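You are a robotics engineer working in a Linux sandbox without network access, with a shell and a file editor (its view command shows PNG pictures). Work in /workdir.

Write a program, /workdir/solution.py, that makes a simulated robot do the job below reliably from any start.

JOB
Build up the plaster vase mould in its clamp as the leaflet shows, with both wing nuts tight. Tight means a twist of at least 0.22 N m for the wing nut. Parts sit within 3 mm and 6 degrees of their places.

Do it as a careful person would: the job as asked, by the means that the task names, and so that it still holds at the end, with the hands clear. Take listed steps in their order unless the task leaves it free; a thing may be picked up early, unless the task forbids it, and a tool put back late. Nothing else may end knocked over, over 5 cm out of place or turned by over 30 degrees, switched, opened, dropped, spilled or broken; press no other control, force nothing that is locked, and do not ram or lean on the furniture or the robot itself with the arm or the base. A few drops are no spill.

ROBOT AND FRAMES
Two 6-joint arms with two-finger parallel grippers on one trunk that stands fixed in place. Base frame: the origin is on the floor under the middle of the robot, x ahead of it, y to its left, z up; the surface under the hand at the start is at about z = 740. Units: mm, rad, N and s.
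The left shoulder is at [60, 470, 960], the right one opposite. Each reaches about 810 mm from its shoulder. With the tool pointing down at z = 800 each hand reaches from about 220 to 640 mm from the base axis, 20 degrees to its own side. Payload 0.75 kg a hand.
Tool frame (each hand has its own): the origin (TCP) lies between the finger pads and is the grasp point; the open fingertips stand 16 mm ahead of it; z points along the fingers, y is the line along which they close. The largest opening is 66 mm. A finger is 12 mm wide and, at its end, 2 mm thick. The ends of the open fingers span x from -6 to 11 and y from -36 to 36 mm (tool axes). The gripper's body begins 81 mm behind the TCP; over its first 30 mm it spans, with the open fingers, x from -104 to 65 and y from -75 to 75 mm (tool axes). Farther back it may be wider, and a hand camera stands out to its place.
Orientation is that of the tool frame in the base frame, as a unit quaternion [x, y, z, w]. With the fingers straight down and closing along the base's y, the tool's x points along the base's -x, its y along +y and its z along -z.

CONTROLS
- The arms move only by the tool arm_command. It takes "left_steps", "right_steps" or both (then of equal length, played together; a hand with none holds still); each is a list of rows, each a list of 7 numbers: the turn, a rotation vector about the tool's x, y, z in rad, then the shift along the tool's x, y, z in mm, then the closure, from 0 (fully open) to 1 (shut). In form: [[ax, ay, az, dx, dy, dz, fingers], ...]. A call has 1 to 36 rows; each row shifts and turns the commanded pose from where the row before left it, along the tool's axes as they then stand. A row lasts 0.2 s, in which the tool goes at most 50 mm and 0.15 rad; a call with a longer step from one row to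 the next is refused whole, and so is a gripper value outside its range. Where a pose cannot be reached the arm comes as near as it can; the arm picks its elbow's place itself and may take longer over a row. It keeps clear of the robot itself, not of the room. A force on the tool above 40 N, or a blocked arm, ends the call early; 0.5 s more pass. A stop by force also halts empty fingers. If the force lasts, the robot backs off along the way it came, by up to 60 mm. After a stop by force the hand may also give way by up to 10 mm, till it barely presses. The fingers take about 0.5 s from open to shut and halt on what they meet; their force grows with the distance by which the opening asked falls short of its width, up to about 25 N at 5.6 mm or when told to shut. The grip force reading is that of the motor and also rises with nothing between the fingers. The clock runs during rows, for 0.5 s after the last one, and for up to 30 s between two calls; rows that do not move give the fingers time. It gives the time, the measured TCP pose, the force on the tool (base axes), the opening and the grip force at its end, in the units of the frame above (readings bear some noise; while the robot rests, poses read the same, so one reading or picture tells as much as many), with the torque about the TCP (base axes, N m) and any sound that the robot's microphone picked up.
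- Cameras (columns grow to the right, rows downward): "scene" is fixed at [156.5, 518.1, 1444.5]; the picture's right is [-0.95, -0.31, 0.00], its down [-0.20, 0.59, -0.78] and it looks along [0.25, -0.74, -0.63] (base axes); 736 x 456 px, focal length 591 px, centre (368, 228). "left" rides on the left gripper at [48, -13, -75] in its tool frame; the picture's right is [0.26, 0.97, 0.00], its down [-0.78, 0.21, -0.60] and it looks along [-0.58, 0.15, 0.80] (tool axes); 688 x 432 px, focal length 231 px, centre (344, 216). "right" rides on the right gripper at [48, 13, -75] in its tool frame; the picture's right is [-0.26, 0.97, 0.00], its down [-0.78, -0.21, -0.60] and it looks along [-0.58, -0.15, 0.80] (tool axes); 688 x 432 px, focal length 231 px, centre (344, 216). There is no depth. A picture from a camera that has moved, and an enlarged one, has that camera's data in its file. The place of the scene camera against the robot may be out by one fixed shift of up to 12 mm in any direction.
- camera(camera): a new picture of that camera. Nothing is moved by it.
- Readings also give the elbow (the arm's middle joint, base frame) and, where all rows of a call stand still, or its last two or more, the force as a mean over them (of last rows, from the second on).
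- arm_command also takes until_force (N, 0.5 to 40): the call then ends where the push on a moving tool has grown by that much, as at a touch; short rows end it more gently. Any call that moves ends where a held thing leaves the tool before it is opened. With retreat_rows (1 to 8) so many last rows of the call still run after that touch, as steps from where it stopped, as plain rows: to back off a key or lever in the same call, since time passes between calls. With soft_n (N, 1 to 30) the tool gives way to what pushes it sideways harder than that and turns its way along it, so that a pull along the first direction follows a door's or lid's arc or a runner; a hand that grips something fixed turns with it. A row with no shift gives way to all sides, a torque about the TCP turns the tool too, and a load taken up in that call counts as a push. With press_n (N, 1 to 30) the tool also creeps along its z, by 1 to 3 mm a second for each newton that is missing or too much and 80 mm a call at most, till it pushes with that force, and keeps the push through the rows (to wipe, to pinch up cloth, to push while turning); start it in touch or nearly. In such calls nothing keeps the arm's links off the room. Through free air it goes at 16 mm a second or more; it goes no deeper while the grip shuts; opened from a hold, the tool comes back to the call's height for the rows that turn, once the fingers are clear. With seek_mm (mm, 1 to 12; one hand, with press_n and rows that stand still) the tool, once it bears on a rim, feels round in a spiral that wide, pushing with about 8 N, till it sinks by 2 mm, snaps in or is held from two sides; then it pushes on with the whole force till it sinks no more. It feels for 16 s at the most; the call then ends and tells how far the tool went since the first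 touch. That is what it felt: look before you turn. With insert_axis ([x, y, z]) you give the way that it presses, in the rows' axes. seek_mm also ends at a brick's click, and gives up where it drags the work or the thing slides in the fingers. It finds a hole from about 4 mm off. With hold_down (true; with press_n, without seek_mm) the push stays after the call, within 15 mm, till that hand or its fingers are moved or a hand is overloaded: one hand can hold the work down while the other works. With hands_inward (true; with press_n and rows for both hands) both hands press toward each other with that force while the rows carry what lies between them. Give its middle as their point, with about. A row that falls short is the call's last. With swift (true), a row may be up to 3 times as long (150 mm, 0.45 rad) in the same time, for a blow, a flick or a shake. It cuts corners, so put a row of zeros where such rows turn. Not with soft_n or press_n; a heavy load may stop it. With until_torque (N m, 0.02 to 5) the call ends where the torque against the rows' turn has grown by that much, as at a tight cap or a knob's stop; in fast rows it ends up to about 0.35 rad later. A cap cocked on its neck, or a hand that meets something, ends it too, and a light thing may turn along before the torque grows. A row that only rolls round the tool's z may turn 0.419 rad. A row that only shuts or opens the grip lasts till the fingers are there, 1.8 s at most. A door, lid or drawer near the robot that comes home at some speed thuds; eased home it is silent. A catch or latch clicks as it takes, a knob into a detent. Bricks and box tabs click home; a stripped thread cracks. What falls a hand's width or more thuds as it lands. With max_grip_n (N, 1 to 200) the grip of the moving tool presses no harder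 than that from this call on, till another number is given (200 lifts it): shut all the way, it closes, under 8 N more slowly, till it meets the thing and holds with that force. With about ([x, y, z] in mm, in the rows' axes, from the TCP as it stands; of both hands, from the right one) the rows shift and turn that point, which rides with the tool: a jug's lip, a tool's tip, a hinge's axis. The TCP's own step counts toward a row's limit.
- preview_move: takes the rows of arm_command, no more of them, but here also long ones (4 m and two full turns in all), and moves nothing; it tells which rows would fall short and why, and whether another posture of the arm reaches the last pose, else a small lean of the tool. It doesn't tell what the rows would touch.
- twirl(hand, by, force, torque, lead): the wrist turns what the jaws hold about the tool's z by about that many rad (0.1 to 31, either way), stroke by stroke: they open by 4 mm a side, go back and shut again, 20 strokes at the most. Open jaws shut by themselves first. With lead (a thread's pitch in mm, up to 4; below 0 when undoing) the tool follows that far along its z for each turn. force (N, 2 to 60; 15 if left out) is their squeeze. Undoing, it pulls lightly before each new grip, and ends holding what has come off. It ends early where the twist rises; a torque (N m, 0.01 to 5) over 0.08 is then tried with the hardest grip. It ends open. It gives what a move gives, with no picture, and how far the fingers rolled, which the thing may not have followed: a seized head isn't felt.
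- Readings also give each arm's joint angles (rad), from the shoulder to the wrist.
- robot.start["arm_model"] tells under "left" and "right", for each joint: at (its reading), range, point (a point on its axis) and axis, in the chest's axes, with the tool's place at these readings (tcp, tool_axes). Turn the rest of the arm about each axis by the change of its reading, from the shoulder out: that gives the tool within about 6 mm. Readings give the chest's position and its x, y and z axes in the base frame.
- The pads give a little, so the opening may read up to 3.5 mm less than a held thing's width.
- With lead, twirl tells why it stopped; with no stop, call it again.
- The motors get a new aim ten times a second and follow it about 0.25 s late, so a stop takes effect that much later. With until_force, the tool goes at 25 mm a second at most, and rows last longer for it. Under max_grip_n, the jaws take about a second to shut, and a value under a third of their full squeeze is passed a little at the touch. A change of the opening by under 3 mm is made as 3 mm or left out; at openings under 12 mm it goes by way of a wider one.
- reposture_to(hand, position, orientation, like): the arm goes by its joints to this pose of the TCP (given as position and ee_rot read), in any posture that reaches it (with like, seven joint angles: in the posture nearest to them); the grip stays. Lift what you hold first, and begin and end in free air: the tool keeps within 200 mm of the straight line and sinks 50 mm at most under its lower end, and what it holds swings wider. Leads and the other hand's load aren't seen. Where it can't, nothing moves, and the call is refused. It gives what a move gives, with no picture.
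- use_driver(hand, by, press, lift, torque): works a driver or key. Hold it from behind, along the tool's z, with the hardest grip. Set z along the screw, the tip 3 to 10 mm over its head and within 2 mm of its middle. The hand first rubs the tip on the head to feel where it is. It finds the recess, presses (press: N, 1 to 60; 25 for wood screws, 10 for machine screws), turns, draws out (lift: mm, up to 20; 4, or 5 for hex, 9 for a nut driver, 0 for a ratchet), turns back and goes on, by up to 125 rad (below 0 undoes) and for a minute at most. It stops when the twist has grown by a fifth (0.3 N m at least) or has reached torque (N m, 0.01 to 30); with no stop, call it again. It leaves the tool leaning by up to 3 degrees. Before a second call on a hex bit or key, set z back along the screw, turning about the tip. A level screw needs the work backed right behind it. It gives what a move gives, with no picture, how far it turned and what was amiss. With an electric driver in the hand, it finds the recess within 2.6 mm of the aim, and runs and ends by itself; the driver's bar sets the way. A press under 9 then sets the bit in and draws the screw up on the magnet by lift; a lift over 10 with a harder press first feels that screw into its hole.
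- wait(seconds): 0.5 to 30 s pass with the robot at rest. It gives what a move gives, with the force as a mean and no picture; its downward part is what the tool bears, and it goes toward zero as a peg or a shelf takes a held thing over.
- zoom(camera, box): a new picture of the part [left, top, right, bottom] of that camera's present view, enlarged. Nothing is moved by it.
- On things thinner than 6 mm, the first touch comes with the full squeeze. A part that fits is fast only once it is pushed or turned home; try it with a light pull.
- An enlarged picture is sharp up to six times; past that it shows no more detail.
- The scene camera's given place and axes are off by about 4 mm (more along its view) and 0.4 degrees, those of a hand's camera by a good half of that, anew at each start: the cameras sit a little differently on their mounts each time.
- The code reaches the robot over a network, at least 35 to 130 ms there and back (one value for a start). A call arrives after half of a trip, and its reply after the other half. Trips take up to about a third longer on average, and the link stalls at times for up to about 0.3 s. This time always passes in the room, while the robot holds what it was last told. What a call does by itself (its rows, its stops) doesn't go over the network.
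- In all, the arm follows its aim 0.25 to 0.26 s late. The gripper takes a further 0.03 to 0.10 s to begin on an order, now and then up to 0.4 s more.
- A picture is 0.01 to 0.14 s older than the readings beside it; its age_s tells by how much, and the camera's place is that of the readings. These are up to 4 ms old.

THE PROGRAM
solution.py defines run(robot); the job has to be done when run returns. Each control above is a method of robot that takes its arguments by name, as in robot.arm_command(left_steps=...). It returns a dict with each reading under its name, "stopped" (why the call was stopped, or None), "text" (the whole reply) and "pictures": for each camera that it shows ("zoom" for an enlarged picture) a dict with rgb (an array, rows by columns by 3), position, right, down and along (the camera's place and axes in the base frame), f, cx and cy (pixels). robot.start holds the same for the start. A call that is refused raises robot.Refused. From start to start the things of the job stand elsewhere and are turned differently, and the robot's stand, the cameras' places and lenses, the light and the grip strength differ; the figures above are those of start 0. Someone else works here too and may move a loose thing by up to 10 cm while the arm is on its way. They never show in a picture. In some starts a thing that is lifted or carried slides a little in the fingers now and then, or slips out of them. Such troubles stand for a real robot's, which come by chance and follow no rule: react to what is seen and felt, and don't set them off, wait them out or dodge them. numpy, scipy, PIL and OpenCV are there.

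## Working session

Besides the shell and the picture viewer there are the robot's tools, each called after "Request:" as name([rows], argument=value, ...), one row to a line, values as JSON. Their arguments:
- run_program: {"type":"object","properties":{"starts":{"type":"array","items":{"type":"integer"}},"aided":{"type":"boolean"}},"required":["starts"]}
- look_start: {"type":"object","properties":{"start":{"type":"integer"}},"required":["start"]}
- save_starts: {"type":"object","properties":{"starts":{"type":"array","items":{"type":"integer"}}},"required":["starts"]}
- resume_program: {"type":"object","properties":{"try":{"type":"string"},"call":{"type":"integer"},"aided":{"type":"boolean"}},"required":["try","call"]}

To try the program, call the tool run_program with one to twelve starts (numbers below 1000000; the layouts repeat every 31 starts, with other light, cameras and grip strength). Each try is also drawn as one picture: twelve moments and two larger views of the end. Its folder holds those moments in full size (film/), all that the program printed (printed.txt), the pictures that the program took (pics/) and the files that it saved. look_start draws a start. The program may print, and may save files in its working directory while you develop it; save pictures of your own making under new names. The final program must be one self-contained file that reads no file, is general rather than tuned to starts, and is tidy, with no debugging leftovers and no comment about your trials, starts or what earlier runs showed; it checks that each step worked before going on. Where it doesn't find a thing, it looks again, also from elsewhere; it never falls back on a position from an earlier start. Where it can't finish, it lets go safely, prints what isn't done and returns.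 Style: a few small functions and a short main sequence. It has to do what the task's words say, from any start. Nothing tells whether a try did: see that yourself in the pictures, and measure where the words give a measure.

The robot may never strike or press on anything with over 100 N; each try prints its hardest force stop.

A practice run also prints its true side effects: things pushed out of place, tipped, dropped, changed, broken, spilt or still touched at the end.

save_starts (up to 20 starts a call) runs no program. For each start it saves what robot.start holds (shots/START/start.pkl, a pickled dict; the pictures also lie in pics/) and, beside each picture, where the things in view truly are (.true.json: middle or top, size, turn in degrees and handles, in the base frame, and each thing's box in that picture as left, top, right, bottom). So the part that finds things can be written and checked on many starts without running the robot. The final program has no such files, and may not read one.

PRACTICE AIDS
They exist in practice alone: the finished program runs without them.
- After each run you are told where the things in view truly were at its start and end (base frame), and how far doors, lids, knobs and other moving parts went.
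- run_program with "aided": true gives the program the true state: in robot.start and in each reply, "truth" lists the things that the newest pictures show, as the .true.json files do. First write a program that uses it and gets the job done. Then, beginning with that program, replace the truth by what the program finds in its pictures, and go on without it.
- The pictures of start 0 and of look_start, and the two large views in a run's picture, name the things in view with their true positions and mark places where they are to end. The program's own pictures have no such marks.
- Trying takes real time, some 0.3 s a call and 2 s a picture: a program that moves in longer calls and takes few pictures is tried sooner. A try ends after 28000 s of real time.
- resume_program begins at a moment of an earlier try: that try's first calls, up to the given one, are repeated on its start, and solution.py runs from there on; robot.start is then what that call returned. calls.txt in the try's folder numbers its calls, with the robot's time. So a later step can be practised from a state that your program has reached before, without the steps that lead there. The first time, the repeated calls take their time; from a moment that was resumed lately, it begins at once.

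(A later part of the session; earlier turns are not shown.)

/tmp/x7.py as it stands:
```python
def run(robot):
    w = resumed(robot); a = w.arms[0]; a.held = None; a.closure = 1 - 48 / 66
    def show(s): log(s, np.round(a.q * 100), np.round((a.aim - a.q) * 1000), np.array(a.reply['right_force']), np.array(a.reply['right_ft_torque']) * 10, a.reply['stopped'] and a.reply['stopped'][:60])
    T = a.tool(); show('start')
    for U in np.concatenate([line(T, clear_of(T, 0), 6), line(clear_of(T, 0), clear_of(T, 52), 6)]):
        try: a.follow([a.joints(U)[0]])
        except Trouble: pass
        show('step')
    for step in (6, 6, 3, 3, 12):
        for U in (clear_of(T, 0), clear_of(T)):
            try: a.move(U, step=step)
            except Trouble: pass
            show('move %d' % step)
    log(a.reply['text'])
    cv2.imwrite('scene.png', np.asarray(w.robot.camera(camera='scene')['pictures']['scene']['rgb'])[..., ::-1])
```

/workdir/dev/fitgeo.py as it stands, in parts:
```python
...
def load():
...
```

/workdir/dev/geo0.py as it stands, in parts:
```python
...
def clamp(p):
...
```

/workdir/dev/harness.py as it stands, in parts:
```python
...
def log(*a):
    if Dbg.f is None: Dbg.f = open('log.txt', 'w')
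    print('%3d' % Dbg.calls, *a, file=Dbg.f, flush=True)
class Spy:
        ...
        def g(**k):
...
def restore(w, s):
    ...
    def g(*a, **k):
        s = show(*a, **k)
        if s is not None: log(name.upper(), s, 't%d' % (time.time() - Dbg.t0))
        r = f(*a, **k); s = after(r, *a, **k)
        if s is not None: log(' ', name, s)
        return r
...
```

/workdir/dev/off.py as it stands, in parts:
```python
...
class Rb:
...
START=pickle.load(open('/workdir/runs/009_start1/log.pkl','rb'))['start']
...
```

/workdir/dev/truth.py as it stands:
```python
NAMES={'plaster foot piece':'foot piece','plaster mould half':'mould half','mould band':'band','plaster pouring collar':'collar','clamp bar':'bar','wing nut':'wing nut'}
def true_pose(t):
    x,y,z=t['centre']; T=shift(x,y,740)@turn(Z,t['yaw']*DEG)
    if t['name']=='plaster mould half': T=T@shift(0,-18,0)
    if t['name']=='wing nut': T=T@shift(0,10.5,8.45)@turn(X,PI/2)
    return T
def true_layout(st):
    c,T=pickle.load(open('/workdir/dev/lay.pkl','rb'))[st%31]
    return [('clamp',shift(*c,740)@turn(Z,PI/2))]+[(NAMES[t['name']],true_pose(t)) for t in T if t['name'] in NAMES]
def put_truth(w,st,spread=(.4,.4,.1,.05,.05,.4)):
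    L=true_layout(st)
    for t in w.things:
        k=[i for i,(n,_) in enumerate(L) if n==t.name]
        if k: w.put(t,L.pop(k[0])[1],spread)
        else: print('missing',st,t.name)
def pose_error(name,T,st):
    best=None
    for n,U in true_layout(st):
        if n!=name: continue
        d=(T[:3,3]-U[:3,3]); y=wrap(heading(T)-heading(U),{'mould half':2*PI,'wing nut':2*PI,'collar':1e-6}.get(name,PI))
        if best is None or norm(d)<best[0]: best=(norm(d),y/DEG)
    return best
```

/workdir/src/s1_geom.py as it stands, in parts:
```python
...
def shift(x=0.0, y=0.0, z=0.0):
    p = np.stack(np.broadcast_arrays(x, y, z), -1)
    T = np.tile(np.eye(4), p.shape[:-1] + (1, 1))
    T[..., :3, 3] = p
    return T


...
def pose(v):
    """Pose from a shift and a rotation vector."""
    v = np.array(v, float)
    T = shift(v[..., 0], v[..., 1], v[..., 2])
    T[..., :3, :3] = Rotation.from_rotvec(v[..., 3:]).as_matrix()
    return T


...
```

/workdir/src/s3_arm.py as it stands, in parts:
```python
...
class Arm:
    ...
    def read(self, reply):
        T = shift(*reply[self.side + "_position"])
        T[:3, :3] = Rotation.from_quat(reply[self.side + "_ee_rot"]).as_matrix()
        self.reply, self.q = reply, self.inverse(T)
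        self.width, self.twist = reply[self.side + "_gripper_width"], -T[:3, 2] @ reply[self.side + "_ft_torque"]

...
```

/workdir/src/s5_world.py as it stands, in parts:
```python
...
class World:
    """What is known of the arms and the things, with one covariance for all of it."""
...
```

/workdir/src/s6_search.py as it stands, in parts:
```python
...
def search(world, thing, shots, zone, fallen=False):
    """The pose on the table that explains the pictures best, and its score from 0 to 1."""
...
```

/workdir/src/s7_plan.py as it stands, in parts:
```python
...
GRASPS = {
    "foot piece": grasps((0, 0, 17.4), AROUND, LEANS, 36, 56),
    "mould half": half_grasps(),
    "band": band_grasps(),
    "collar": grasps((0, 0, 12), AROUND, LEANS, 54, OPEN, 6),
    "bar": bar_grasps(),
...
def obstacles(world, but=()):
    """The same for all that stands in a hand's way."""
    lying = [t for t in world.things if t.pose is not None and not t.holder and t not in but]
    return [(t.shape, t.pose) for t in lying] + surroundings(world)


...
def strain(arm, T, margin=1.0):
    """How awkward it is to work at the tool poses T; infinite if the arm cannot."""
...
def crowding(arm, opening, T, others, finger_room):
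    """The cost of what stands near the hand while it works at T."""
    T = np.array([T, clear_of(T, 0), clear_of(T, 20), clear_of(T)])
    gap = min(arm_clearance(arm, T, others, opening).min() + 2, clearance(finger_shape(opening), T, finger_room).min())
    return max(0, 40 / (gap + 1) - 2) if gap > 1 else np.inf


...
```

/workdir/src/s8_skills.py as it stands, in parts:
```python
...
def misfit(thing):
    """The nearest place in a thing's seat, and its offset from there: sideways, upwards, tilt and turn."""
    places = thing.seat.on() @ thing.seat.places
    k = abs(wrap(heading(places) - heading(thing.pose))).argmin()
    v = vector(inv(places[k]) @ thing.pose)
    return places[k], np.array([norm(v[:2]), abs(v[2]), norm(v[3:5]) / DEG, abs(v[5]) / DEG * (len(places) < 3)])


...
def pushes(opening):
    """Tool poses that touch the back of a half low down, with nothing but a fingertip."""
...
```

View /workdir/runs/041_start97/film.png

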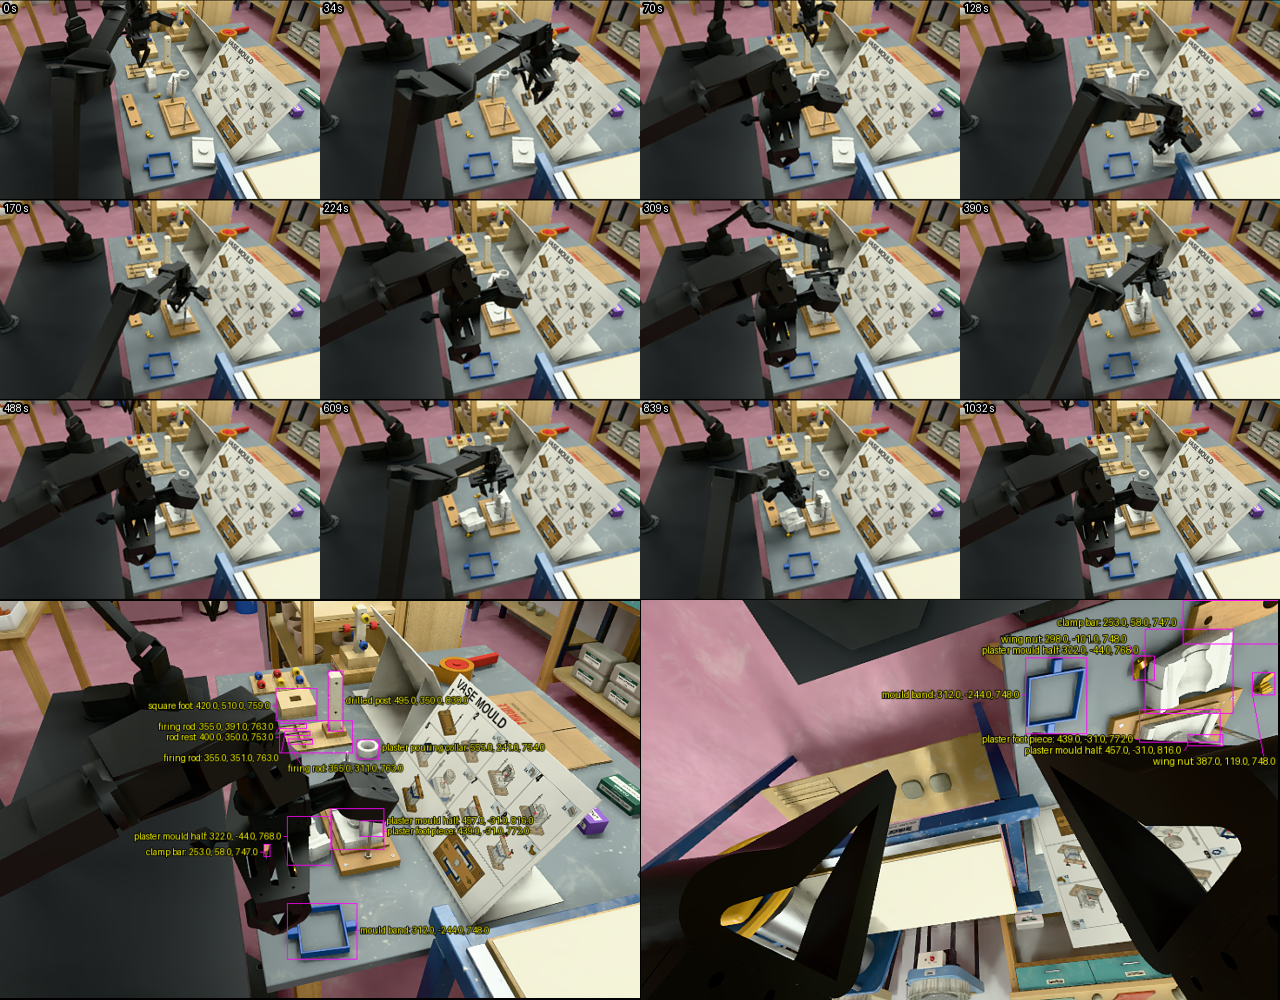

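View /workdir/runs/041_start101/film.png

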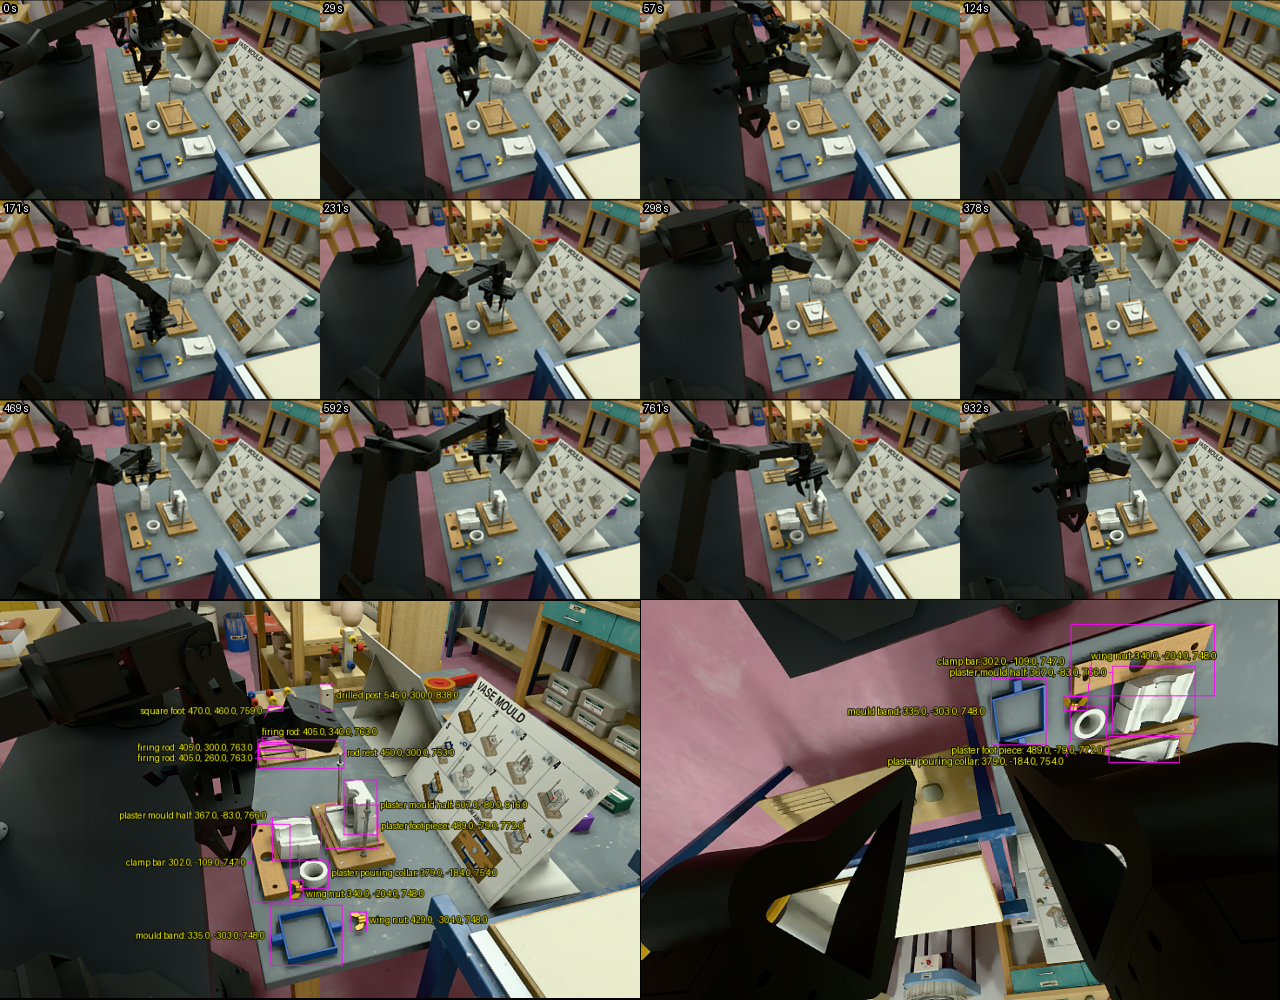

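```bash
cd /workdir; awk '$1>=178 && $1<=236' runs/041_start97/log.txt | cut -c1-200
```

```text
178   travel [ 3.2  0.1 -6.8 -0.8  1.4 -0. ]
179   travel [ 5.3  0.8 10.5 -0.9 -1.4  0.5]
180 look l mo89 wi85 co100 ba96 dtool [ 0.3  0.1 -0.1  0.2 -0.   0.1] 
181   move  miss [-0.8  0.3  3.  -0.2 -0.2  0.1] F [ 1.5 -0.9  4. ]
182 look l mo96 wi89 co100 ba98 dtool [-0.2 -0.  -0.2 -0.  -0.  -0.1] 
183   move  miss [ 0.8  1.1  0.1  0.3 -0.2  0.1] F [1.  0.7 2.7]
183   trim True [ 0.8  1.1  0.1  0.3 -0.2  0.1]
184   move  miss [ 1.6 -0.7  2.4 -0.  -0.3  0.1] F [-3.1  2.5  2.4]
185   grip 0 -> 36.5 25.1N [375.3 194.8 814.6]
186   move  miss [ 2.2 -2.8  2.9 -0.6 -0.1 -0.1] F [-0.3  0.1 -7.8]
187 look l mo97 wi86 co100 ba96 dtool [ 0.  -0.1 -0.3 -0.   0.   0.1] dheld[-0.2  1.  -0.1 -0.4  0.2 -0.6]
187   check_hold 2.0 [243.7  50.4  27.8  -0.4  -0.5   2.3]
187   pick in hand vs plan [-1.  -0.9  2.4 -0.7  0.3 -0.4]
187   plan left goal wide w37 lean 23 t1250
187 INSERT  t1250
187 CARRY  t1250
190 look l mo89 mo75 fo100 cl92 wi85 ba100 ba98 dtool [-0.1  0.   0.8 -0.1 -0.  -0. ] dheld[-0.2 -0.1 -0.1 -0.1  0.2 -0. ]
190   check_hold 0.4 [  8.   30.8 192.1   0.5  -0.2   1.3]
192 look l mo86 mo92 fo100 cl94 wi93 wi95 ba70 ba100 dtool [-0.   0.2 -0.4 -0.1 -0.   0. ] dheld[-0.1 -0.1  0.1 -0.1  0.1 -0. ]
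192   check_hold 0.2 [-3.7 27.7 65.7  0.1  0.2 -0.1]
193   move  miss [ 0.6 -1.2  1.3 -0.4 -0.4 -0. ] F [-8.7 11.3 -1.6]
194 look l mo88 mo93 fo100 cl88 wi90 wi91 ba64 ba100 dtool [-0.1 -0.1  0.1 -0.1 -0.  -0.1] dheld[-0.   0.2 -0.   0.1  0.   0. ]
194   check_hold 0.2 [-1.7 12.9 54.6 -0.   0.3  0.1]
195   move  miss [-2.   1.1 -1.8  0.3  0.1 -0.3] F [ 3.  -4.5 -0.1]
196   trim True [ 0.6 -0.8  0.1 -0.2 -0.4  0. ]
197 look l mo88 mo94 fo100 cl86 wi92 wi92 ba64 ba100 dtool [ 0.2  0.2 -0.   0.   0.1  0.1] dheld[ 0.   0.1 -0.   0.1 -0.  -0. ]
197   check_hold 0.1 [-2.6 13.  49.9 -0.3  0.5 -0.2]
198   sink 11.8 [-0.8 17.4 38.5  0.4 -0.1 -0.6] F [-1.7  0.  -0.5]
199 look l mo89 mo92 fo100 cl92 wi89 wi89 ba71 ba100 dtool [-0.1  0.1  0.1  0.   0.  -0.1] dheld[-0.2  0.1 -0.1  0.   0.1  0. ]
199   check_hold 0.2 [-1.  17.5 38.3  0.5  0.1 -0.5]
202   sink 4.0 [-1.3 19.4 36.   0.7  0.2 -1. ] F [ 4.5 -4.   9.4]
203 look l mo89 mo96 fo100 cl93 wi90 wi87 ba74 ba100 dtool [ 0.  -0.2 -0.5  0.  -0.  -0. ] dheld[-0.  -0.1  0.1 -0.1  0.   0. ]
203   check_hold 0.1 [-1.2 19.4 36.5  0.6  0.3 -0.9]
203 LEAVE_IN_PLACE [-1.2 19.4 36.5  0.6  0.3 -0.9][403.1 -46.4 851.2] t1307
205   grip 40.5 -> 40.5 0.0N [402.2 -44.6 850.1]
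206   move  miss [ 0.1 -1.6 -1.1  0.1  0.2  0.2] F [-1.9  2.3 -4.7]
206   leave_in_place fo[ -1.    1.   18.2   0.1  -0.3 180. ] mo[-1.9 19.6 36.3  0.7  0.8 -1.2] mo[  -1.3    0.9   36.6    0.2   -0.1 -179. ]
208   travel [ 2.9 -2.5 -5.5  0.7  2.2  0.2]
210   travel [ 2.8  1.1  6.   0.5 -0.4 -0.2]
211 look r mo55 cl95 wi96 ba!28 ba100 dtool [-2.5  1.4 -0.3 -0.  -0.2 -0.1] 
212   move  miss [-0.9  2.4  2.2  0.6 -0.1  0.1] F [-4.1 -5.1  2. ]
213 look r mo!28 ba!27 ba100 dtool [ 0.1 -0.  -0.1  0.   0.1  0. ] 
214   move touch miss [ 1.7  1.3  3.3  0.5 -0.5  0. ] F [-4.9 -7.   1.4]
219   trim True [-0.2 -0.5 -0.8 -0.1  0.2 -0.2]
220   move touch miss [ 1.3  1.   6.7  0.5 -0.5 -0. ] F [ 1.   1.6 -3.9]
220   push_home True 19.3
221   travel [ 0.4 -0.9  5.   0.4 -0.7  0. ]
222 look r mo92 mo80 cl87 ba99 wi86 co98 dtool [-1.  -0.   0.2  0.1 -0.1 -0.2] 
222   inspect mould half [ -7.4   0.9  29.7 -13.4  -8.4   0.8] [ 6.6  6.3 15.8  0.8] s0.80
223   travel [-1.  -1.1  1.2 -0.1 -0.   0.4]
224 look r mo95 mo86 cl93 ba83 wi87 co97 dtool [-0.   0.7  0.   0.  -0.   0.1] 
224   inspect mould half [ -3.1   1.2  47.4  -7.4 -23.8  -0.2] [ 2.5 11.4 24.9  0.2] s0.85
225   travel [ 0.7  0.1 -1.1  0.2  0.  -0.3]
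226 look r mo81 mo93 cl90 ba100 wi88 co97 dtool [-0.5 -0.5 -0.1  0.1  0.1 -0. ] 
226   inspect mould half [  2.4   2.8  41.2 -14.9 -15.5   0.9] [ 4.   5.2 21.5  0.9] s0.81
227   travel [ 1.   0.6 -0.5  0.1  0.1  0.2]
228 look r mo75 mo95 cl96 ba84 wi94 co95 dtool [-0.1  0.4 -0.1 -0.1 -0.1  0. ] 
228   inspect mould half [ -1.1   1.3  45.2  -8.1 -21.8   0. ] [ 1.1  9.2 23.3  0. ] s0.87
228   sits mould half False [ 1.1  9.2 23.3  0. ]
228   plan right table shift w37 lean 14 t1446
228 PICK right mould half w37 lean 35 tw shift at [ -1.1   1.3  45.2  -8.1 -21.8   0. ] t1446
229   travel [-1.8 -0.6 -1.5 -0.   0.4 -0. ]
230 look r mo51 mo92 cl94 wi90 ba82 ba97 dtool [-0.8  0.3  0.1 -0.1  0.1  0.1] 
231   travel [ 1.2  0.1  1.2  0.4 -0.4 -0.2]
232 look r mo73 mo94 cl91 ba99 wi87 co93 dtool [ 0.   0.2  0.1  0.1  0.1 -0.1] 
232   inspect mould half [ -1.6   5.6  54.8 -14.4 -17.6   0.8] [ 5.4 18.8 22.8  0.8] s0.85
232 TROUBLE the mould half is not where it was
233   travel [-1.  -1.  -0.7 -0.4  0.1  0. ]
234 look r mo79 mo94 cl93 ba96 wi89 co97 dtool [-0.2  0.1  0.1  0.   0.   0.1] 
234   inspect mould half [ -3.7  -2.2  49.7 -20.9  -3.    0.2] [ 3.8 13.7 21.1  0.2] s0.81
235   travel [ 2.  -0.3  0.2  0.   0.1  0.3]
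236 look r mo75 mo97 cl94 ba84 wi90 co96 dtool [-0.4  0.6  0.1  0.  -0.2  0. ] 
236   inspect mould half [ -3.4  -0.8  48.9 -11.2 -10.5  -0.3] [ 2.8 12.9 15.3  0.3] s0.81
```

```bash
cd /workdir; awk '$1>=200 && $1<=254' runs/041_start101/log.txt | cut -c1-200
```

```text
200   grip 0 -> 36.6 33.3N [376.7  71.8 819.5]
201   move  miss [ 2.8  4.4 12.9  1.2 -0.6 -0.3] F [-0.8 -1.3 -6.8]
202 look r mo83 cl85 dtool [-0.1 -0.2  0.2  0.   0.   0. ] dheld[-0.4  0.3 -0.3 -0.4 -0.5 -0.4]
202   check_hold 1.8 [125.7  90.8  16.6   0.1   0.4  -4. ]
202   pick in hand vs plan [ 0.5 -0.6 -0.7 -0.6 -0.8 -0.6]
202   plan right goal wide w37 lean 17 t1392
202 INSERT  t1392
202 CARRY  t1392
204 look r mo95 mo96 ba99 dtool [ 0.1  0.3 -0.2  0.1 -0.1 -0.1] dheld[ 0.1 -0.  -0.2  0.2  0.2  0.6]
204   check_hold 0.8 [  1.   24.3 109.6   0.2  -0.3   0.7]
206 look r mo95 mo97 cl83 ba100 dtool [-0.   0.  -0.1 -0.  -0.   0. ] dheld[-0.2  0.   0.1  0.   0.1  0. ]
206   check_hold 0.3 [ 1.6 23.3 74.  -0.2 -0.   0.8]
207   move  miss [ 1.5  1.  -0.1  0.1 -0.4 -0.2] F [-8.  -7.3 -2. ]
208 look r mo93 mo99 cl92 ba100 dtool [-0.6 -0.3 -0.1 -0.   0.  -0.1] dheld[-0.2 -0.1  0.1 -0.1  0.1  0. ]
208   check_hold 0.3 [ 1.8 11.1 56.2 -0.5 -0.5  0.3]
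209   move  miss [-1.4 -0.  -1.4  0.2 -0.1  0.3] F [1.5 0.9 0. ]
214   trim True [ 0.6 -0.2 -0.1 -0.1  0.1 -0.1]
215 look r mo92 mo95 cl90 ba100 dtool [ 0.3  0.1 -0.   0.  -0.1 -0.1] dheld[-0.1  0.   0.   0.   0.   0. ]
215   check_hold 0.1 [ 2.6 11.4 50.1 -0.7 -0.7  0.3]
218   sink 11.8 [ 0.2 18.  36.3  0.8  0.5  0.2] F [-4.4 -4.1  1.7]
219 look r mo95 mo90 cl83 ba100 dtool [ 0.1 -0.   0.   0.   0.1  0.1] dheld[-0.   0.3 -0.   0.2 -0.  -0. ]
219   check_hold 0.4 [ 0.2 18.3 36.2  0.9  0.6  0.1]
222   sink 2.1 [ 0.6 20.8 36.4  1.5  0.7  0. ] F [-7.9 -7.   1.7]
223 look r mo94 mo89 cl86 ba100 dtool [ 0.1  0.1  0.1  0.   0.  -0. ] dheld[ 0.2  0.  -0.1  0.  -0.2  0. ]
223   check_hold 0.3 [ 0.7 20.9 36.2  1.5  0.6  0. ]
223 LEAVE_IN_PLACE [ 0.7 20.9 36.2  1.5  0.6  0. ][444.8 -57.2 856.3] t1454
225   grip 40.6 -> 40.5 0.0N [441.  -56.3 856.9]
226   move  miss [-0.4  0.5 -4.7 -0.   0.2  0.1] F [-0.7  0.4 -4.5]
226   leave_in_place fo[   0.7    1.3   18.3   -0.1    0.3 -179.9] mo[-0.  24.6 36.9  2.2  0.9  0.3] mo[  0.7   0.9  35.7   0.2   0.4 179.7]
227   travel [ 1.4 -0.4 -4.4 -0.1  0.2  0. ]
228 look r mo71 mo76 co!21 cl91 dtool [-0.4 -0.3 -0.3  0.  -0.   0.2] 
228   inspect mould half [ -3.3   1.5  45.4 -22.  -12.8   0.8] [ 4.   9.4 25.5  0.8] s0.77
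229   travel [ 0.9 -0.9 -2.2 -0.4  0.2  0. ]
230 look r mo77 mo90 co!24 cl93 ba63 dtool [-0.2  0.2  0.7  0.   0.1 -0. ] 
230   inspect mould half [-2.3 14.2 36.   0.5  0.   0.1] [14.1  0.   0.5  0.1] s0.67
231   travel [-2.3 -1.7 -2.1  0.1  0.4  0. ]
232 look r mo!50 co!16 cl98 ba!40 ba100 dtool [-0.1 -0.5 -0.8  0.2 -0.1 -0.1] 
233   move  miss [-2.6  0.9 -0.8 -0.2  0.2  0.5] F [0.4 2.3 3.6]
234 look r mo!43 cl98 ba!39 dtool [ 0.1 -0.3  0.2 -0.   0.  -0. ] 
235   move touch miss [ 0.6  0.5  2.5 -0.  -0.6  0.2] F [-6.9 -8.   2.1]
240   trim True [-0.5  2.4  1.1  0.5  0.1  0.2]
241   move touch miss [ 2.4  1.2  4.5  0.1 -0.8  0.1] F [ 1.   1.5 -4.3]
241   push_home True 13.8
243   travel [ 2.6 -1.   0.6 -0.4 -0.3 -0.3]
244 look r mo71 mo92 cl79 dtool [-0.2 -1.1 -0.   0.1 -0.2  0.1] 
244   inspect mould half [ -2.8   2.6  39.3 -14.2 -12.8   0.9] [ 4.   3.3 19.1  0.9] s0.72
245   travel [ 1.6  0.2  1.3 -0.  -0.2  0. ]
246 look r mo85 mo92 co!27 cl92 ba65 dtool [-0.   0.3  0.5  0.   0.  -0. ] 
246   inspect mould half [  0.7   1.6  43.3  -7.8 -22.5   0.1] [ 1.3  7.3 23.8  0.1] s0.82
246   sits mould half False [ 1.3  7.3 23.8  0.1]
246   plan right table final w27 lean 9 t1595
246 PICK right mould half w27 lean 14 tw final at [  0.7   1.6  43.3  -7.8 -22.5   0.1] t1595
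247   travel [-2.1 -2.  -1.3 -0.   0.2 -0.1]
248 look r mo74 mo90 co!26 cl85 ba55 dtool [ 0.8  0.3 -0.4 -0.1  0.2 -0. ] 
249   move  miss [-1.2 -1.5  0.4  0.   0.2 -0.3] F [2.1 2.4 2.3]
250 look r mo!46 mo91 co!26 cl86 ba!46 dtool [ 0.1  0.3 -0.  -0.  -0.1 -0. ] 
251   travel [1.3 1.9 0.4 0.  0.1 0.1]
252 look r mo74 mo92 co!17 cl83 dtool [-0.9 -0.6 -0.5  0.1 -0.2 -0. ] 
252   inspect mould half [  0.1   6.1  56.1 -14.8 -18.1   1.1] [ 5.8 20.1 23.4  1.1] s0.74
252 TROUBLE the mould half is not where it was
253   travel [ 0.9  0.3  1.1  0.2 -0.2  0. ]
254 look r mo72 mo91 co!17 ba96 cl85 dtool [ 0.2 -0.1  0.5  0.   0.1  0.1] 
254   inspect mould half [ -0.2   4.8  60.9 -20.4 -16.7   0.9] [ 4.4 24.9 26.3  0.9] s0.79
```

```bash
cd /workdir; python3 - <<'EOF'
import glob,re
for f in sorted(glob.glob('runs/03[459]*/log.txt')+glob.glob('runs/041*/log.txt')):
    L=open(f).read().split('\n'); out=[]
    for i,l in enumerate(L):
        if 'LEAVE_IN_PLACE' in l:
            v=[float(x) for x in l.split('[')[1].split(']')[0].split()]
            if 33<v[2]<42 and abs(v[1])>6:
                j=i
                while 'plan ' not in L[j] or 'vs plan' in L[j]: j-=1
                pre=[x for x in L[j:i] if ' sink ' in x or 'check_hold' in x]
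                ys=[x.split('[')[1].split()[1] for x in pre]
                hand=[x for x in L[:j] if 'in hand' in x][-1].split('[')[1]
                push=[x.split()[-1] for x in L[i:i+40] if 'push_home' in x]
                out.append('%s %s y: %s -> %.1f tilt %.1f push %s inhand %s'%(l.split()[0],' '.join(L[j].split()[2:7]),' '.join(ys[-6:]),v[1],v[3],push,' '.join(hand.split()[:3])))
    for o in out: print(f.split('/')[1],o)
EOF
```

```text
034_start32 231 right goal wide w37 lean y: 10.8 10.9 15.3 15.2 16.6 16.5 -> 16.5 tilt 1.1 push ['16.8'] inhand -0.9 -0.2 0.3
034_start34 189 right goal wide w37 lean y: 11.5 9.6 13.3 13.3 13.6 13.6 -> 13.6 tilt 0.3 push ['13.2', '2.3'] inhand 1.7 0.2 -0.8
034_start35 165 left goal wide w37 lean y: 9.6 11.9 14.2 14.2 13.3 13.4 -> 13.4 tilt 0.1 push ['13.3'] inhand -0.4 -0.5 0.1
034_start36 161 left goal wide w37 lean y: 11.4 10.7 12.8 13.1 13.1 13.2 -> 13.2 tilt 0.7 push ['13.7', '4.3'] inhand -0.2 -0.2 -0.6
034_start40 133 left goal wide w37 lean y: 12.6 11.4 14.1 14.1 14.9 14.9 -> 14.9 tilt 0.2 push ['14.7'] inhand 1. 0. -0.3
034_start41 163 left goal wide w37 lean y: 12.7 11.7 13. 13.1 14.3 14.4 -> 14.4 tilt -0.3 push ['13.2'] inhand -0.4 0.5 0.3
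034_start43 191 right goal wide w37 lean y: 12.2 10.8 13.6 13.6 15.2 15.2 -> 15.2 tilt 0.3 push ['16.4'] inhand 2.4 -1. 1.2
034_start44 197 left goal wide w37 lean y: 13.1 11.3 11.9 12. 11.4 11.4 -> 11.4 tilt -0.1 push ['10.6', '3.6'] inhand -1.1 -0. 0.7
034_start45 253 right goal wide w37 lean y: 13.1 10.4 13.1 13. 15.9 16. -> 16.0 tilt 1.1 push ['16.0', '2.2'] inhand -0.2 -0.6 -0.4
034_start46 151 left goal wide w37 lean y: 11.9 10.8 12.9 13. 12.4 12.1 -> 12.1 tilt -0.3 push ['11.5', '2.4'] inhand 0.4 1.2 -0.6
034_start48 232 right goal wide w37 lean y: 11.9 10.6 15.7 15.4 16.9 17.1 -> 17.1 tilt 0.9 push ['17.5'] inhand 0.2 -0.1 0.5
034_start49 314 right goal wide w37 lean y: 11.6 10.2 15.2 15.2 15.3 15.1 -> 15.1 tilt 0.4 push ['14.5'] inhand -0.3 0.9 -0.
035_start62 238 right goal wide w37 lean y: 11.1 12.1 15.5 15.2 15. 15.1 -> 15.1 tilt -0.1 push ['15.0'] inhand -2.2 -0.3 3.9
035_start64 156 left goal wide w37 lean y: 13. 11.6 13.4 13.6 12.6 12.6 -> 12.6 tilt 0.0 push ['12.1', '2.2'] inhand -0.9 -0.3 0.4
035_start65 178 right goal wide w37 lean y: 12.9 10.7 14.2 14.2 14.2 14.3 -> 14.3 tilt 0.3 push ['13.9', '2.2'] inhand 2. 0.3 1.4
035_start68 202 right goal wide w37 lean y: 11.2 10.1 12.6 13. 12.5 12.6 -> 12.6 tilt 0.3 push ['12.5'] inhand -0.9 -0.7 0.7
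035_start69 225 left goal wide w37 lean y: 10.4 9.7 15.1 15. 14.3 14.3 -> 14.3 tilt 0.3 push ['14.1'] inhand -1.5 -0. 0.
035_start73 154 left goal wide w37 lean y: 11.8 11.6 14.1 14.3 14. 14.1 -> 14.1 tilt 0.4 push ['13.9'] inhand 0.4 -0.5 1.3
035_start75 228 left goal wide w37 lean y: 12.4 10.4 11.5 11.8 11.9 11.7 -> 11.7 tilt -0.1 push ['11.3', '2.1'] inhand -0.4 -0.1 -0.1
035_start76 227 right goal wide w37 lean y: 8.1 10. 13.9 13.9 14. 14. -> 14.0 tilt 0.1 push ['14.1'] inhand -0.4 0.3 -0.4
035_start78 218 left goal wide w37 lean y: 10.2 9.9 13.1 13.1 14. 13.9 -> 13.9 tilt -0.3 push ['13.4', '2.1'] inhand -0.7 -0.2 -0.4
035_start80 178 right goal wide w37 lean y: 11. 11.7 13.1 12.8 12.6 12.6 -> 12.6 tilt 0.4 push ['12.4', '4.3'] inhand 0.6 0.5 0.9
035_start81 170 left goal wide w37 lean y: 11.2 11.3 13.9 13.9 12.7 12.6 -> 12.6 tilt -0.2 push ['12.6', '2.3'] inhand 0.6 0.3 0.5
039_start20 160 left goal wide w37 lean y: 13.3 12. 12.1 12. 11.9 12. -> 12.0 tilt 0.4 push ['11.4', '5.1'] inhand -0.4 0.7 0.6
039_start21 249 right goal wide w37 lean y: 11.6 10.7 11.3 11.3 11.7 12. -> 12.0 tilt -0.1 push ['11.7', '2.9'] inhand 2.4 -1.2 -0.2
039_start22 215 left goal wide w37 lean y: 11.1 10.1 13.8 13.9 13.2 13.3 -> 13.3 tilt -0.1 push ['13.5'] inhand 0.2 -0.5 0.6
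039_start23 163 right goal wide w37 lean y: 10.6 9.1 11.6 11.6 11.4 11.5 -> 11.5 tilt 0.1 push ['11.7', '2.6'] inhand -2.1 0. 1.
039_start24 221 left goal wide w37 lean y: 8. 11.3 15.2 14.9 15.2 15.5 -> 15.5 tilt 0.1 push ['17.3'] inhand -1.4 -1.9 1.4
039_start25 257 right goal wide w37 lean y: 9.4 10. 13.1 13.2 12.5 12.6 -> 12.6 tilt -0.1 push ['12.3'] inhand 0. 0.7 1.1
039_start26 166 left goal wide w37 lean y: 11.8 11.5 13.7 13.8 13.4 13.2 -> 13.2 tilt 0.1 push ['13.3'] inhand 0.2 1.4 2.1
039_start27 158 left goal wide w37 lean y: 12.7 11.3 11.9 11.8 10.9 11. -> 11.0 tilt -0.1 push ['10.6', '4.5'] inhand -1.1 -0.2 0.5
039_start28 172 left goal wide w37 lean y: 10.1 9.9 12.8 12.9 12.8 12.8 -> 12.8 tilt -0.2 push ['13.0'] inhand -1.1 0.1 0.3
039_start29 164 right goal wide w37 lean y: 13.4 10.1 13.8 13.7 13.9 13.9 -> 13.9 tilt 0.6 push ['14.3', '2.0'] inhand 2.4 0.4 2.
039_start30 193 right goal wide w37 lean y: 12.4 10.8 13.2 13.3 13.5 13.6 -> 13.6 tilt -0.1 push ['13.8'] inhand 1.6 0.5 3.
041_start100 232 left goal wide w37 lean y: 11.3 11.2 10.5 10.8 11.4 11.6 -> 11.6 tilt -0.4 push ['11.3', '2.7', '2.8', '2.9', '2.8'] inhand -1.2 0.1 0.9
041_start101 223 right goal wide w37 lean y: 11.1 11.4 18. 18.3 20.8 20.9 -> 20.9 tilt 1.5 push ['13.8'] inhand 0.5 -0.6 -0.7
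041_start102 125 left goal wide w37 lean y: 9.6 10.7 13. 13. 12.6 12.6 -> 12.6 tilt 0.2 push ['12.7', '1.9'] inhand -0.7 0.2 -0.1
041_start103 247 left goal wide w37 lean y: 10.6 11.3 17.3 17. 17.6 17.4 -> 17.4 tilt 0.7 push ['17.2'] inhand -2.2 0.5 0.2
041_start54 175 right goal wide w37 lean y: 11.7 12.8 13.8 13.6 12.2 12.1 -> 12.1 tilt 0.1 push ['11.9'] inhand 1.5 0.6 3.7
041_start56 271 right goal wide w37 lean y: 11.3 11.2 12.6 12.6 12. 12.2 -> 12.2 tilt -0.2 push ['11.9', '3.4'] inhand -1.3 -0.6 2.9
041_start61 204 right goal wide w37 lean y: 10. 10.6 13.6 13.6 13.1 13. -> 13.0 tilt -0.1 push ['12.6', '2.4'] inhand 0.9 0.7 0.5
041_start93 257 right goal wide w37 lean y: 11.4 10.8 13. 12.7 12.3 12.6 -> 12.6 tilt 0.4 push ['12.1'] inhand -0.3 0.3 1.8
041_start94 262 right goal wide w37 lean y: 11.7 9.8 12. 11.9 11. 11.4 -> 11.4 tilt -0.1 push ['11.2', '3.0'] inhand 0.8 -0.5 -0.
041_start96 242 right goal wide w37 lean y: 7.6 7.9 8.1 8.9 7.1 7.3 -> 7.3 tilt -0.4 push ['7.3', '7.2'] inhand 0.4 -1.4 0.7
041_start97 203 left goal wide w37 lean y: 12.9 13. 17.4 17.5 19.4 19.4 -> 19.4 tilt 0.6 push ['19.3'] inhand -1. -0.9 2.4
041_start98 168 left goal wide w37 lean y: 11.2 10.7 11. 11.1 10.4 10.2 -> 10.2 tilt -0.4 push ['10.0', '2.6'] inhand -0.2 -0.2 0.4
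```

```bash
cd /workdir; cat dev/res.py dev/x5.py dev/x7.py; grep -n "SAVED\|BRING" runs/041_start97/log.txt runs/041_start101/log.txt runs/041_start103/log.txt runs/041_start100/log.txt | head -50; awk '$1>=225 && $1<=268' runs/041_start100/log.txt | cut -c1-170 | grep -v " look \| move \|travel"; awk '$1>=236 && $1<=273' runs/041_start96/log.txt | cut -c1-170 | grep -v " look \| move \|travel"
```

```text
"""res.py RUN CALL: writes dev/state.py with that saved state, for resume_program"""
import pickle,sys,base64,zlib,os
import numpy as np
run,call=sys.argv[1],int(sys.argv[2])
S=pickle.load(open('/workdir/runs/009_start1/log.pkl','rb'))['start']
S={k:v for k,v in S.items() if k not in('truth','text')}; S['pictures']={k:{a:b for a,b in v.items() if a!='rgb'} for k,v in S['pictures'].items()}
f=f'/workdir/runs/{run}/state{call:03d}.pkl'
if not os.path.exists(f): f=f'/workdir/runs/{run}/ov/{call:03d}.pkl'
blob=base64.b64encode(zlib.compress(pickle.dumps((S,pickle.load(open(f,'rb')))))).decode()
open('/workdir/dev/state.py','w').write(f'''
def resumed(robot):
    import base64, zlib, types
    S, state = pickle.loads(zlib.decompress(base64.b64decode("{blob}")))
    w = World(types.SimpleNamespace(start=S)); restore(w, state); w.robot = Spy(robot); Dbg.world = w
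    for a in w.arms:
        a.robot = w.robot; q = a.q; a.read(robot.start)
        if abs(q - a.q).max() > .01: a.aim = a.q + a.sag + a.PLAY * a.way
    return w
''')
def run(robot):
    w = resumed(robot)
    try:
        if not w.foot.placed: fetch_forward(w); bring(w, w.foot)
        if not any(h.placed or h.holder for h in w.halves): fetch_forward(w)
        if not w.band.placed and not w.band.holder: close_mould(w)
        for thing in w.band, w.collar, w.bar:
            if not thing.placed: bring(w, thing)
        for nut in w.nuts:
            if not nut.placed or nut.pose[2, 3] > 894.9: fasten(w, nut, .4)
        log('DONE t%d' % (time.time() - Dbg.t0)); print('DONE')
    except Exception:
        log('FAILED', traceback.format_exc()); print(traceback.format_exc()[-100:])
    for arm in w.arms: withdraw(w, arm)
def run(robot):
    w = resumed(robot)
    try:
        if w.halves[1].placed: bring(w, w.halves[0]); bring(w, w.halves[1])
        else: bring(w, w.halves[1]); bring(w, w.halves[0])
        log('DONE t%d' % (time.time() - Dbg.t0)); print('DONE')
    except Exception:
        log('FAILED', traceback.format_exc()); print(traceback.format_exc()[-100:])
runs/041_start97/log.txt:41: 21 SAVED 21
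runs/041_start97/log.txt:42: 21 BRING foot piece t558
runs/041_start97/log.txt:112: 78 SAVED 78
runs/041_start97/log.txt:113: 78 BRING mould half t827
runs/041_start97/log.txt:217:176 SAVED 176
runs/041_start97/log.txt:218:176 BRING mould half t1214
runs/041_start101/log.txt:42: 22 SAVED 22
runs/041_start101/log.txt:43: 22 BRING wing nut t580
runs/041_start101/log.txt:77: 47 SAVED 47
runs/041_start101/log.txt:78: 47 BRING foot piece t832
runs/041_start101/log.txt:145:107 SAVED 107
runs/041_start101/log.txt:146:107 BRING mould half t1057
runs/041_start101/log.txt:230:193 SAVED 193
runs/041_start101/log.txt:231:193 BRING mould half t1362
runs/041_start103/log.txt:41: 21 SAVED 21
runs/041_start103/log.txt:42: 21 BRING foot piece t571
runs/041_start103/log.txt:121: 76 SAVED 76
runs/041_start103/log.txt:122: 76 BRING mould half t1042
runs/041_start103/log.txt:294:220 SAVED 220
runs/041_start103/log.txt:295:220 BRING mould half t1542
runs/041_start103/log.txt:346:260 SAVED 260
runs/041_start103/log.txt:347:260 BRING mould half t1720
runs/041_start103/log.txt:352:262 SAVED 262
runs/041_start103/log.txt:353:262 BRING band t1737
runs/041_start103/log.txt:399:297 SAVED 297
runs/041_start103/log.txt:400:297 BRING collar t1876
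runs/041_start103/log.txt:460:354 SAVED 354
runs/041_start103/log.txt:461:354 BRING bar t2070
runs/041_start103/log.txt:519:413 SAVED 413
runs/041_start103/log.txt:520:413 BRING wing nut t2208
runs/041_start103/log.txt:625:481 SAVED 481
runs/041_start103/log.txt:762:622 SAVED 622
runs/041_start103/log.txt:763:622 BRING wing nut t2915
runs/041_start103/log.txt:851:686 SAVED 686
runs/041_start103/log.txt:984:832 SAVED 832
runs/041_start103/log.txt:985:832 BRING wing nut t3459
runs/041_start103/log.txt:990:834 SAVED 834
runs/041_start100/log.txt:41: 21 SAVED 21
runs/041_start100/log.txt:42: 21 BRING foot piece t558
runs/041_start100/log.txt:69: 42 SAVED 42
runs/041_start100/log.txt:70: 42 BRING bar t951
runs/041_start100/log.txt:182:139 SAVED 139
runs/041_start100/log.txt:183:139 BRING mould half t1506
runs/041_start100/log.txt:258:200 SAVED 200
runs/041_start100/log.txt:259:200 BRING mould half t1744
runs/041_start100/log.txt:310:245 SAVED 245
runs/041_start100/log.txt:311:245 BRING mould half t1909
runs/041_start100/log.txt:351:267 SAVED 267
runs/041_start100/log.txt:352:267 BRING band t2037
runs/041_start100/log.txt:430:322 SAVED 322
227   sink 10.7 [ 0.4 10.5 42.  -0.4  0.4  0.2] F [-1.   0.4 -1.1]
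228   check_hold 0.2 [-0.  10.8 41.8 -0.4  0.5  0.1]
231   sink 7.2 [ 0.1 11.4 36.7 -0.5  0.6  0.1] F [ 3.5 -3.   3.5]
232   check_hold 0.6 [ 0.5 11.6 36.8 -0.4  0.3  0.1]
232 LEAVE_IN_PLACE [ 0.5 11.6 36.8 -0.4  0.3  0.1][460.9  61.2 853.8] t1849
234   grip 40.6 -> 40.5 0.0N [461.   60.6 853. ]
235   leave_in_place fo[-0.1  0.8 18.1  0.1  0.2 -0. ] mo[ 0.2 11.5 36.5 -0.5  0.4  0.3] mo[  0.7   0.4  36.3  -0.    0.2 179.8]
242   trim True [-0.3 -0.8 -0.2  0.5 -0.1  0.1]
243   push_home True 11.3
245   inspect mould half [ 0.3 -0.4 36.1 -0.2  0.  -0. ] [0.8 0.1 0.2 0. ] s0.84
245   sits mould half True [0.8 0.1 0.2 0. ]
245 SAVED 245
245 BRING mould half t1909
245   push_home False 2.7
245 DRAW_HOME  t1909
247   inspect mould half [  -0.4   -2.6   36.1   -0.1    0.  -178.5] [2.9 0.1 0.1 1.5] s0.96
247   push_home False 2.8
247 DRAW_HOME  t1923
249   inspect mould half [  -0.2   -2.6   36.     0.1    0.  -178.6] [2.9 0.  0.1 1.4] s0.97
249   push_home False 2.9
249 DRAW_HOME  t1938
251   inspect mould half [  -0.5   -2.6   36.1   -0.2   -0.  -178.4] [2.9 0.1 0.1 1.6] s0.94
251   push_home False 2.8
251 DRAW_HOME  t1950
253   inspect mould half [  -0.6   -2.7   36.    -0.1   -0.  -178.5] [3.  0.  0.  1.5] s0.95
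253   sits mould half False [3.  0.  0.  1.5]
253   plan left table shift w37 lean 40 t1977
253 PICK left mould half w37 lean 40 tw shift at [  -0.6   -2.7   36.    -0.1   -0.  -178.5] t1977
259   trim True [0.4 1.4 1.4 0.1 0.1 0.1]
261   grip 0 -> 40.8 30.6N [520.7  94.2 853.5]
262   grip 66 -> 65.7 0.0N [518.1  94.  847.6]
264 TROUBLE the fingers missed the mould half
267   inspect mould half [  0.3   1.3  36.1   0.    0.  179.6] [1.1 0.1 0.  0.4] s0.93
267   sits mould half True [1.1 0.1 0.  0.4]
267 SAVED 267
267 BRING band t2037
267   plan right table final w13 lean 9 t2040
267 PICK right band w13 lean 9 tw final at [-193.1   71.4   -0.1   -0.1    0.1 -171.2] t2040
237   sink 12.8 [ 2.   8.1 37.8 -0.2 -0.6 -0.1] F [-8.  -7.1 -1.1]
238   check_hold 0.1 [ 1.5  8.9 38.1 -0.  -0.5 -0.1]
241   sink 3.6 [ 2.4  7.1 37.9 -0.5 -0.6 -0. ] F [-5.4 -5.7  6.7]
242   check_hold 0.8 [ 1.8  7.3 38.2 -0.4 -0.1 -0. ]
242 LEAVE_IN_PLACE [ 1.8  7.3 38.2 -0.4 -0.1 -0. ][462.3 -67.2 855.7] t1452
244   grip 40.4 -> 40.5 0.1N [463.  -66.  857.1]
245   leave_in_place fo[   0.9   -1.    18.1   -0.6    0.1 -180. ] mo[ 1.9  7.  38.5 -0.4 -0.1  0.1] mo[  1.   -1.4  36.1  -0.1   0.1 179.3]
256   trim False [-1.  -1.   0.2 -0.7 -0.8 -0.3]
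257   push_home True 7.3
259   inspect mould half [ 1.2 -2.1 36.1 -0.3  0.  -0.2] [1.8 0.1 0.3 0.2] s0.89
259   sits mould half True [1.8 0.1 0.3 0.2]
259 SAVED 259
259 BRING mould half t1533
259   push_home False 7.2
259 DRAW_HOME  t1533
265   trim True [-0.1  0.4 -0.4  0.5  0.5  0.1]
267   grip 0 -> 27.7 22.8N [518.2 -87.1 854.9]
269   trim True [ 0.1  1.  -0.5 -0.4 -0.2  0.1]
270   grip 39.6 -> 39.6 0.0N [507.5 -86.2 856. ]
273   inspect mould half [  1.2   0.6  36.   -0.2   0.2 179.4] [1.  0.  0.2 0.6] s0.93
273   sits mould half True [1.  0.  0.2 0.6]
273 SAVED 273
273 BRING band t1588
273   plan right goal final w13 lean 9 t1591
273 PICK right band w13 lean 9 tw final at [-235.4  149.9   -0.5   -0.    -0.   108.7] t1591
```

```bash
cd /workdir; export OMP_NUM_THREADS=1 OPENBLAS_NUM_THREADS=1; cat > /tmp/t4.py <<'EOF'
exec(open('/workdir/dev/off.py').read())
import re
seen=set()
for f in sorted(glob.glob('/workdir/runs/03[459]*/log.txt')+glob.glob('/workdir/runs/041*/log.txt')):
    run=f.split('/')[-2]; m=re.search(r'(\d+) BRING band t\d+\n(?!.*ahead)',open(f).read()[::1])
    cs=[int(x) for x in re.findall(r'(\d+) BRING band',open(f).read())]
    if not cs: continue
    w=World(Rb(START)); restore(w,pickle.load(open(f'/workdir/runs/{run}/state{cs[-1]:03d}.pkl','rb')))
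    if not all(h.placed for h in w.halves): continue
    half=w.halves[0]; half.pose=misfit(half)[0]@shift(y=3); gap=3
    def tool(push, out): return misfit(half)[0] @ shift(y=out) @ push
    others, ways_in = obstacles(w), pushes(14)
    options = [(cost, arm, push) for arm in w.arms for cost, push in zip(strain(arm, tool(ways_in, 0)) + strain(arm, tool(ways_in, gap + 12)), ways_in) if cost < np.inf]
    n=len(options)
    options = [(cost + 3 * crowding(arm, 14, tool(push, gap + 12), others, others)) for cost, arm, push in sorted(options, key=lambda option: option[0])[:60]]
    others=obstacles(w,[half]); loose = obstacles(w, [t for t in w.things if t.placed])
    d=[(strain(a,(half.pose@g.pose)[None])[0],crowding(a,g.opening,half.pose@g.pose,others,loose)) for a in w.arms for g in GRASPS[half.name] if g.use=='final']
    print(run,w.clamp.pose[:2,3].round(-1),'leaf',w.leaflet[0,3],'push',n,round(min(options,default=np.inf),1),'draw',round(min(a+b for a,b in d),1),round(min(a for a,b in d),1),flush=True)
EOF
python3 /tmp/t4.py | sort -k2,3
```

```text
034_start49 [ 440. -130.] leaf 164.0 push 1 34.9 draw 0.0 0.0
035_start62 [ 440. -130.] leaf 152.0 push 1 inf draw 0.0 0.0
035_start80 [ 440. -130.] leaf 166.0 push 1 23.1 draw 0.0 0.0
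039_start23 [ 440. -130.] leaf 154.0 push 1 inf draw 0.0 0.0
039_start25 [ 440. -130.] leaf 146.0 push 1 inf draw 0.0 0.0
041_start54 [ 440. -130.] leaf 154.0 push 1 inf draw 0.0 0.0
041_start56 [ 440. -130.] leaf 150.0 push 1 inf draw 0.0 0.0
041_start93 [ 440. -130.] leaf 156.0 push 1 inf draw 0.0 0.0
039_start29 [ 490. -180.] leaf 150.0 push 0 inf draw 0.0 0.0
034_start48 [ 540. -130.] leaf 178.0 push 0 inf draw inf inf
035_start64 [430. -30.] leaf 190.0 push 0 inf draw 0.8 0.8
034_start40 [440.  20.] leaf 160.0 push 0 inf draw inf inf
041_start102 [440.  20.] leaf 160.0 push 0 inf draw inf inf
035_start78 [440.  70.] leaf 160.0 push 0 inf draw 0.1 0.1
034_start35 [440. -30.] leaf 124.0 push 0 inf draw 1.1 1.1
034_start36 [440. -30.] leaf 178.0 push 0 inf draw 1.0 1.0
035_start75 [440. -30.] leaf 200.0 push 0 inf draw 1.2 1.2
039_start20 [440. -30.] leaf 152.0 push 0 inf draw 1.4 1.4
039_start24 [440. -30.] leaf 168.0 push 0 inf draw 2.2 2.2
039_start26 [440. -30.] leaf 152.0 push 0 inf draw inf inf
039_start27 [440. -30.] leaf 198.0 push 0 inf draw 1.1 1.1
039_start28 [440. -30.] leaf 158.0 push 0 inf draw 0.8 0.8
041_start98 [440. -30.] leaf 176.0 push 0 inf draw 1.0 1.0
035_start76 [440. -80.] leaf 178.0 push 1 9.8 draw 0.0 0.0
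034_start45 [440. -90.] leaf 178.0 push 1 9.5 draw 0.0 0.0
034_start44 [450. -30.] leaf 202.0 push 0 inf draw 1.5 1.5
035_start73 [450. -30.] leaf 148.0 push 0 inf draw 2.1 2.1
035_start69 [480.  80.] leaf 194.0 push 0 inf draw inf inf
034_start41 [490.  20.] leaf 156.0 push 0 inf draw inf inf
034_start46 [490.  20.] leaf 152.0 push 0 inf draw inf inf
035_start81 [490.  20.] leaf 148.0 push 0 inf draw inf inf
041_start103 [490.  20.] leaf 156.0 push 0 inf draw inf inf
039_start22 [490.  30.] leaf 160.0 push 0 inf draw inf inf
041_start100 [490.  70.] leaf 194.0 push 0 inf draw inf inf
034_start32 [490. -80.] leaf 156.0 push 0 inf draw 1.7 1.7
034_start43 [490. -80.] leaf 180.0 push 0 inf draw 1.2 1.2
035_start65 [490. -80.] leaf 134.0 push 0 inf draw 1.0 1.0
035_start68 [490. -80.] leaf 178.0 push 0 inf draw inf inf
039_start30 [490. -80.] leaf 176.0 push 0 inf draw 2.4 2.4
041_start61 [490. -80.] leaf 176.0 push 0 inf draw inf inf
041_start94 [490. -80.] leaf 152.0 push 0 inf draw 1.7 1.7
034_start34 [490. -90.] leaf 134.0 push 0 inf draw 1.1 1.1
041_start96 [490. -90.] leaf 134.0 push 0 inf draw 1.2 1.2
039_start21 [500. -80.] leaf 174.0 push 0 inf draw inf inf
```

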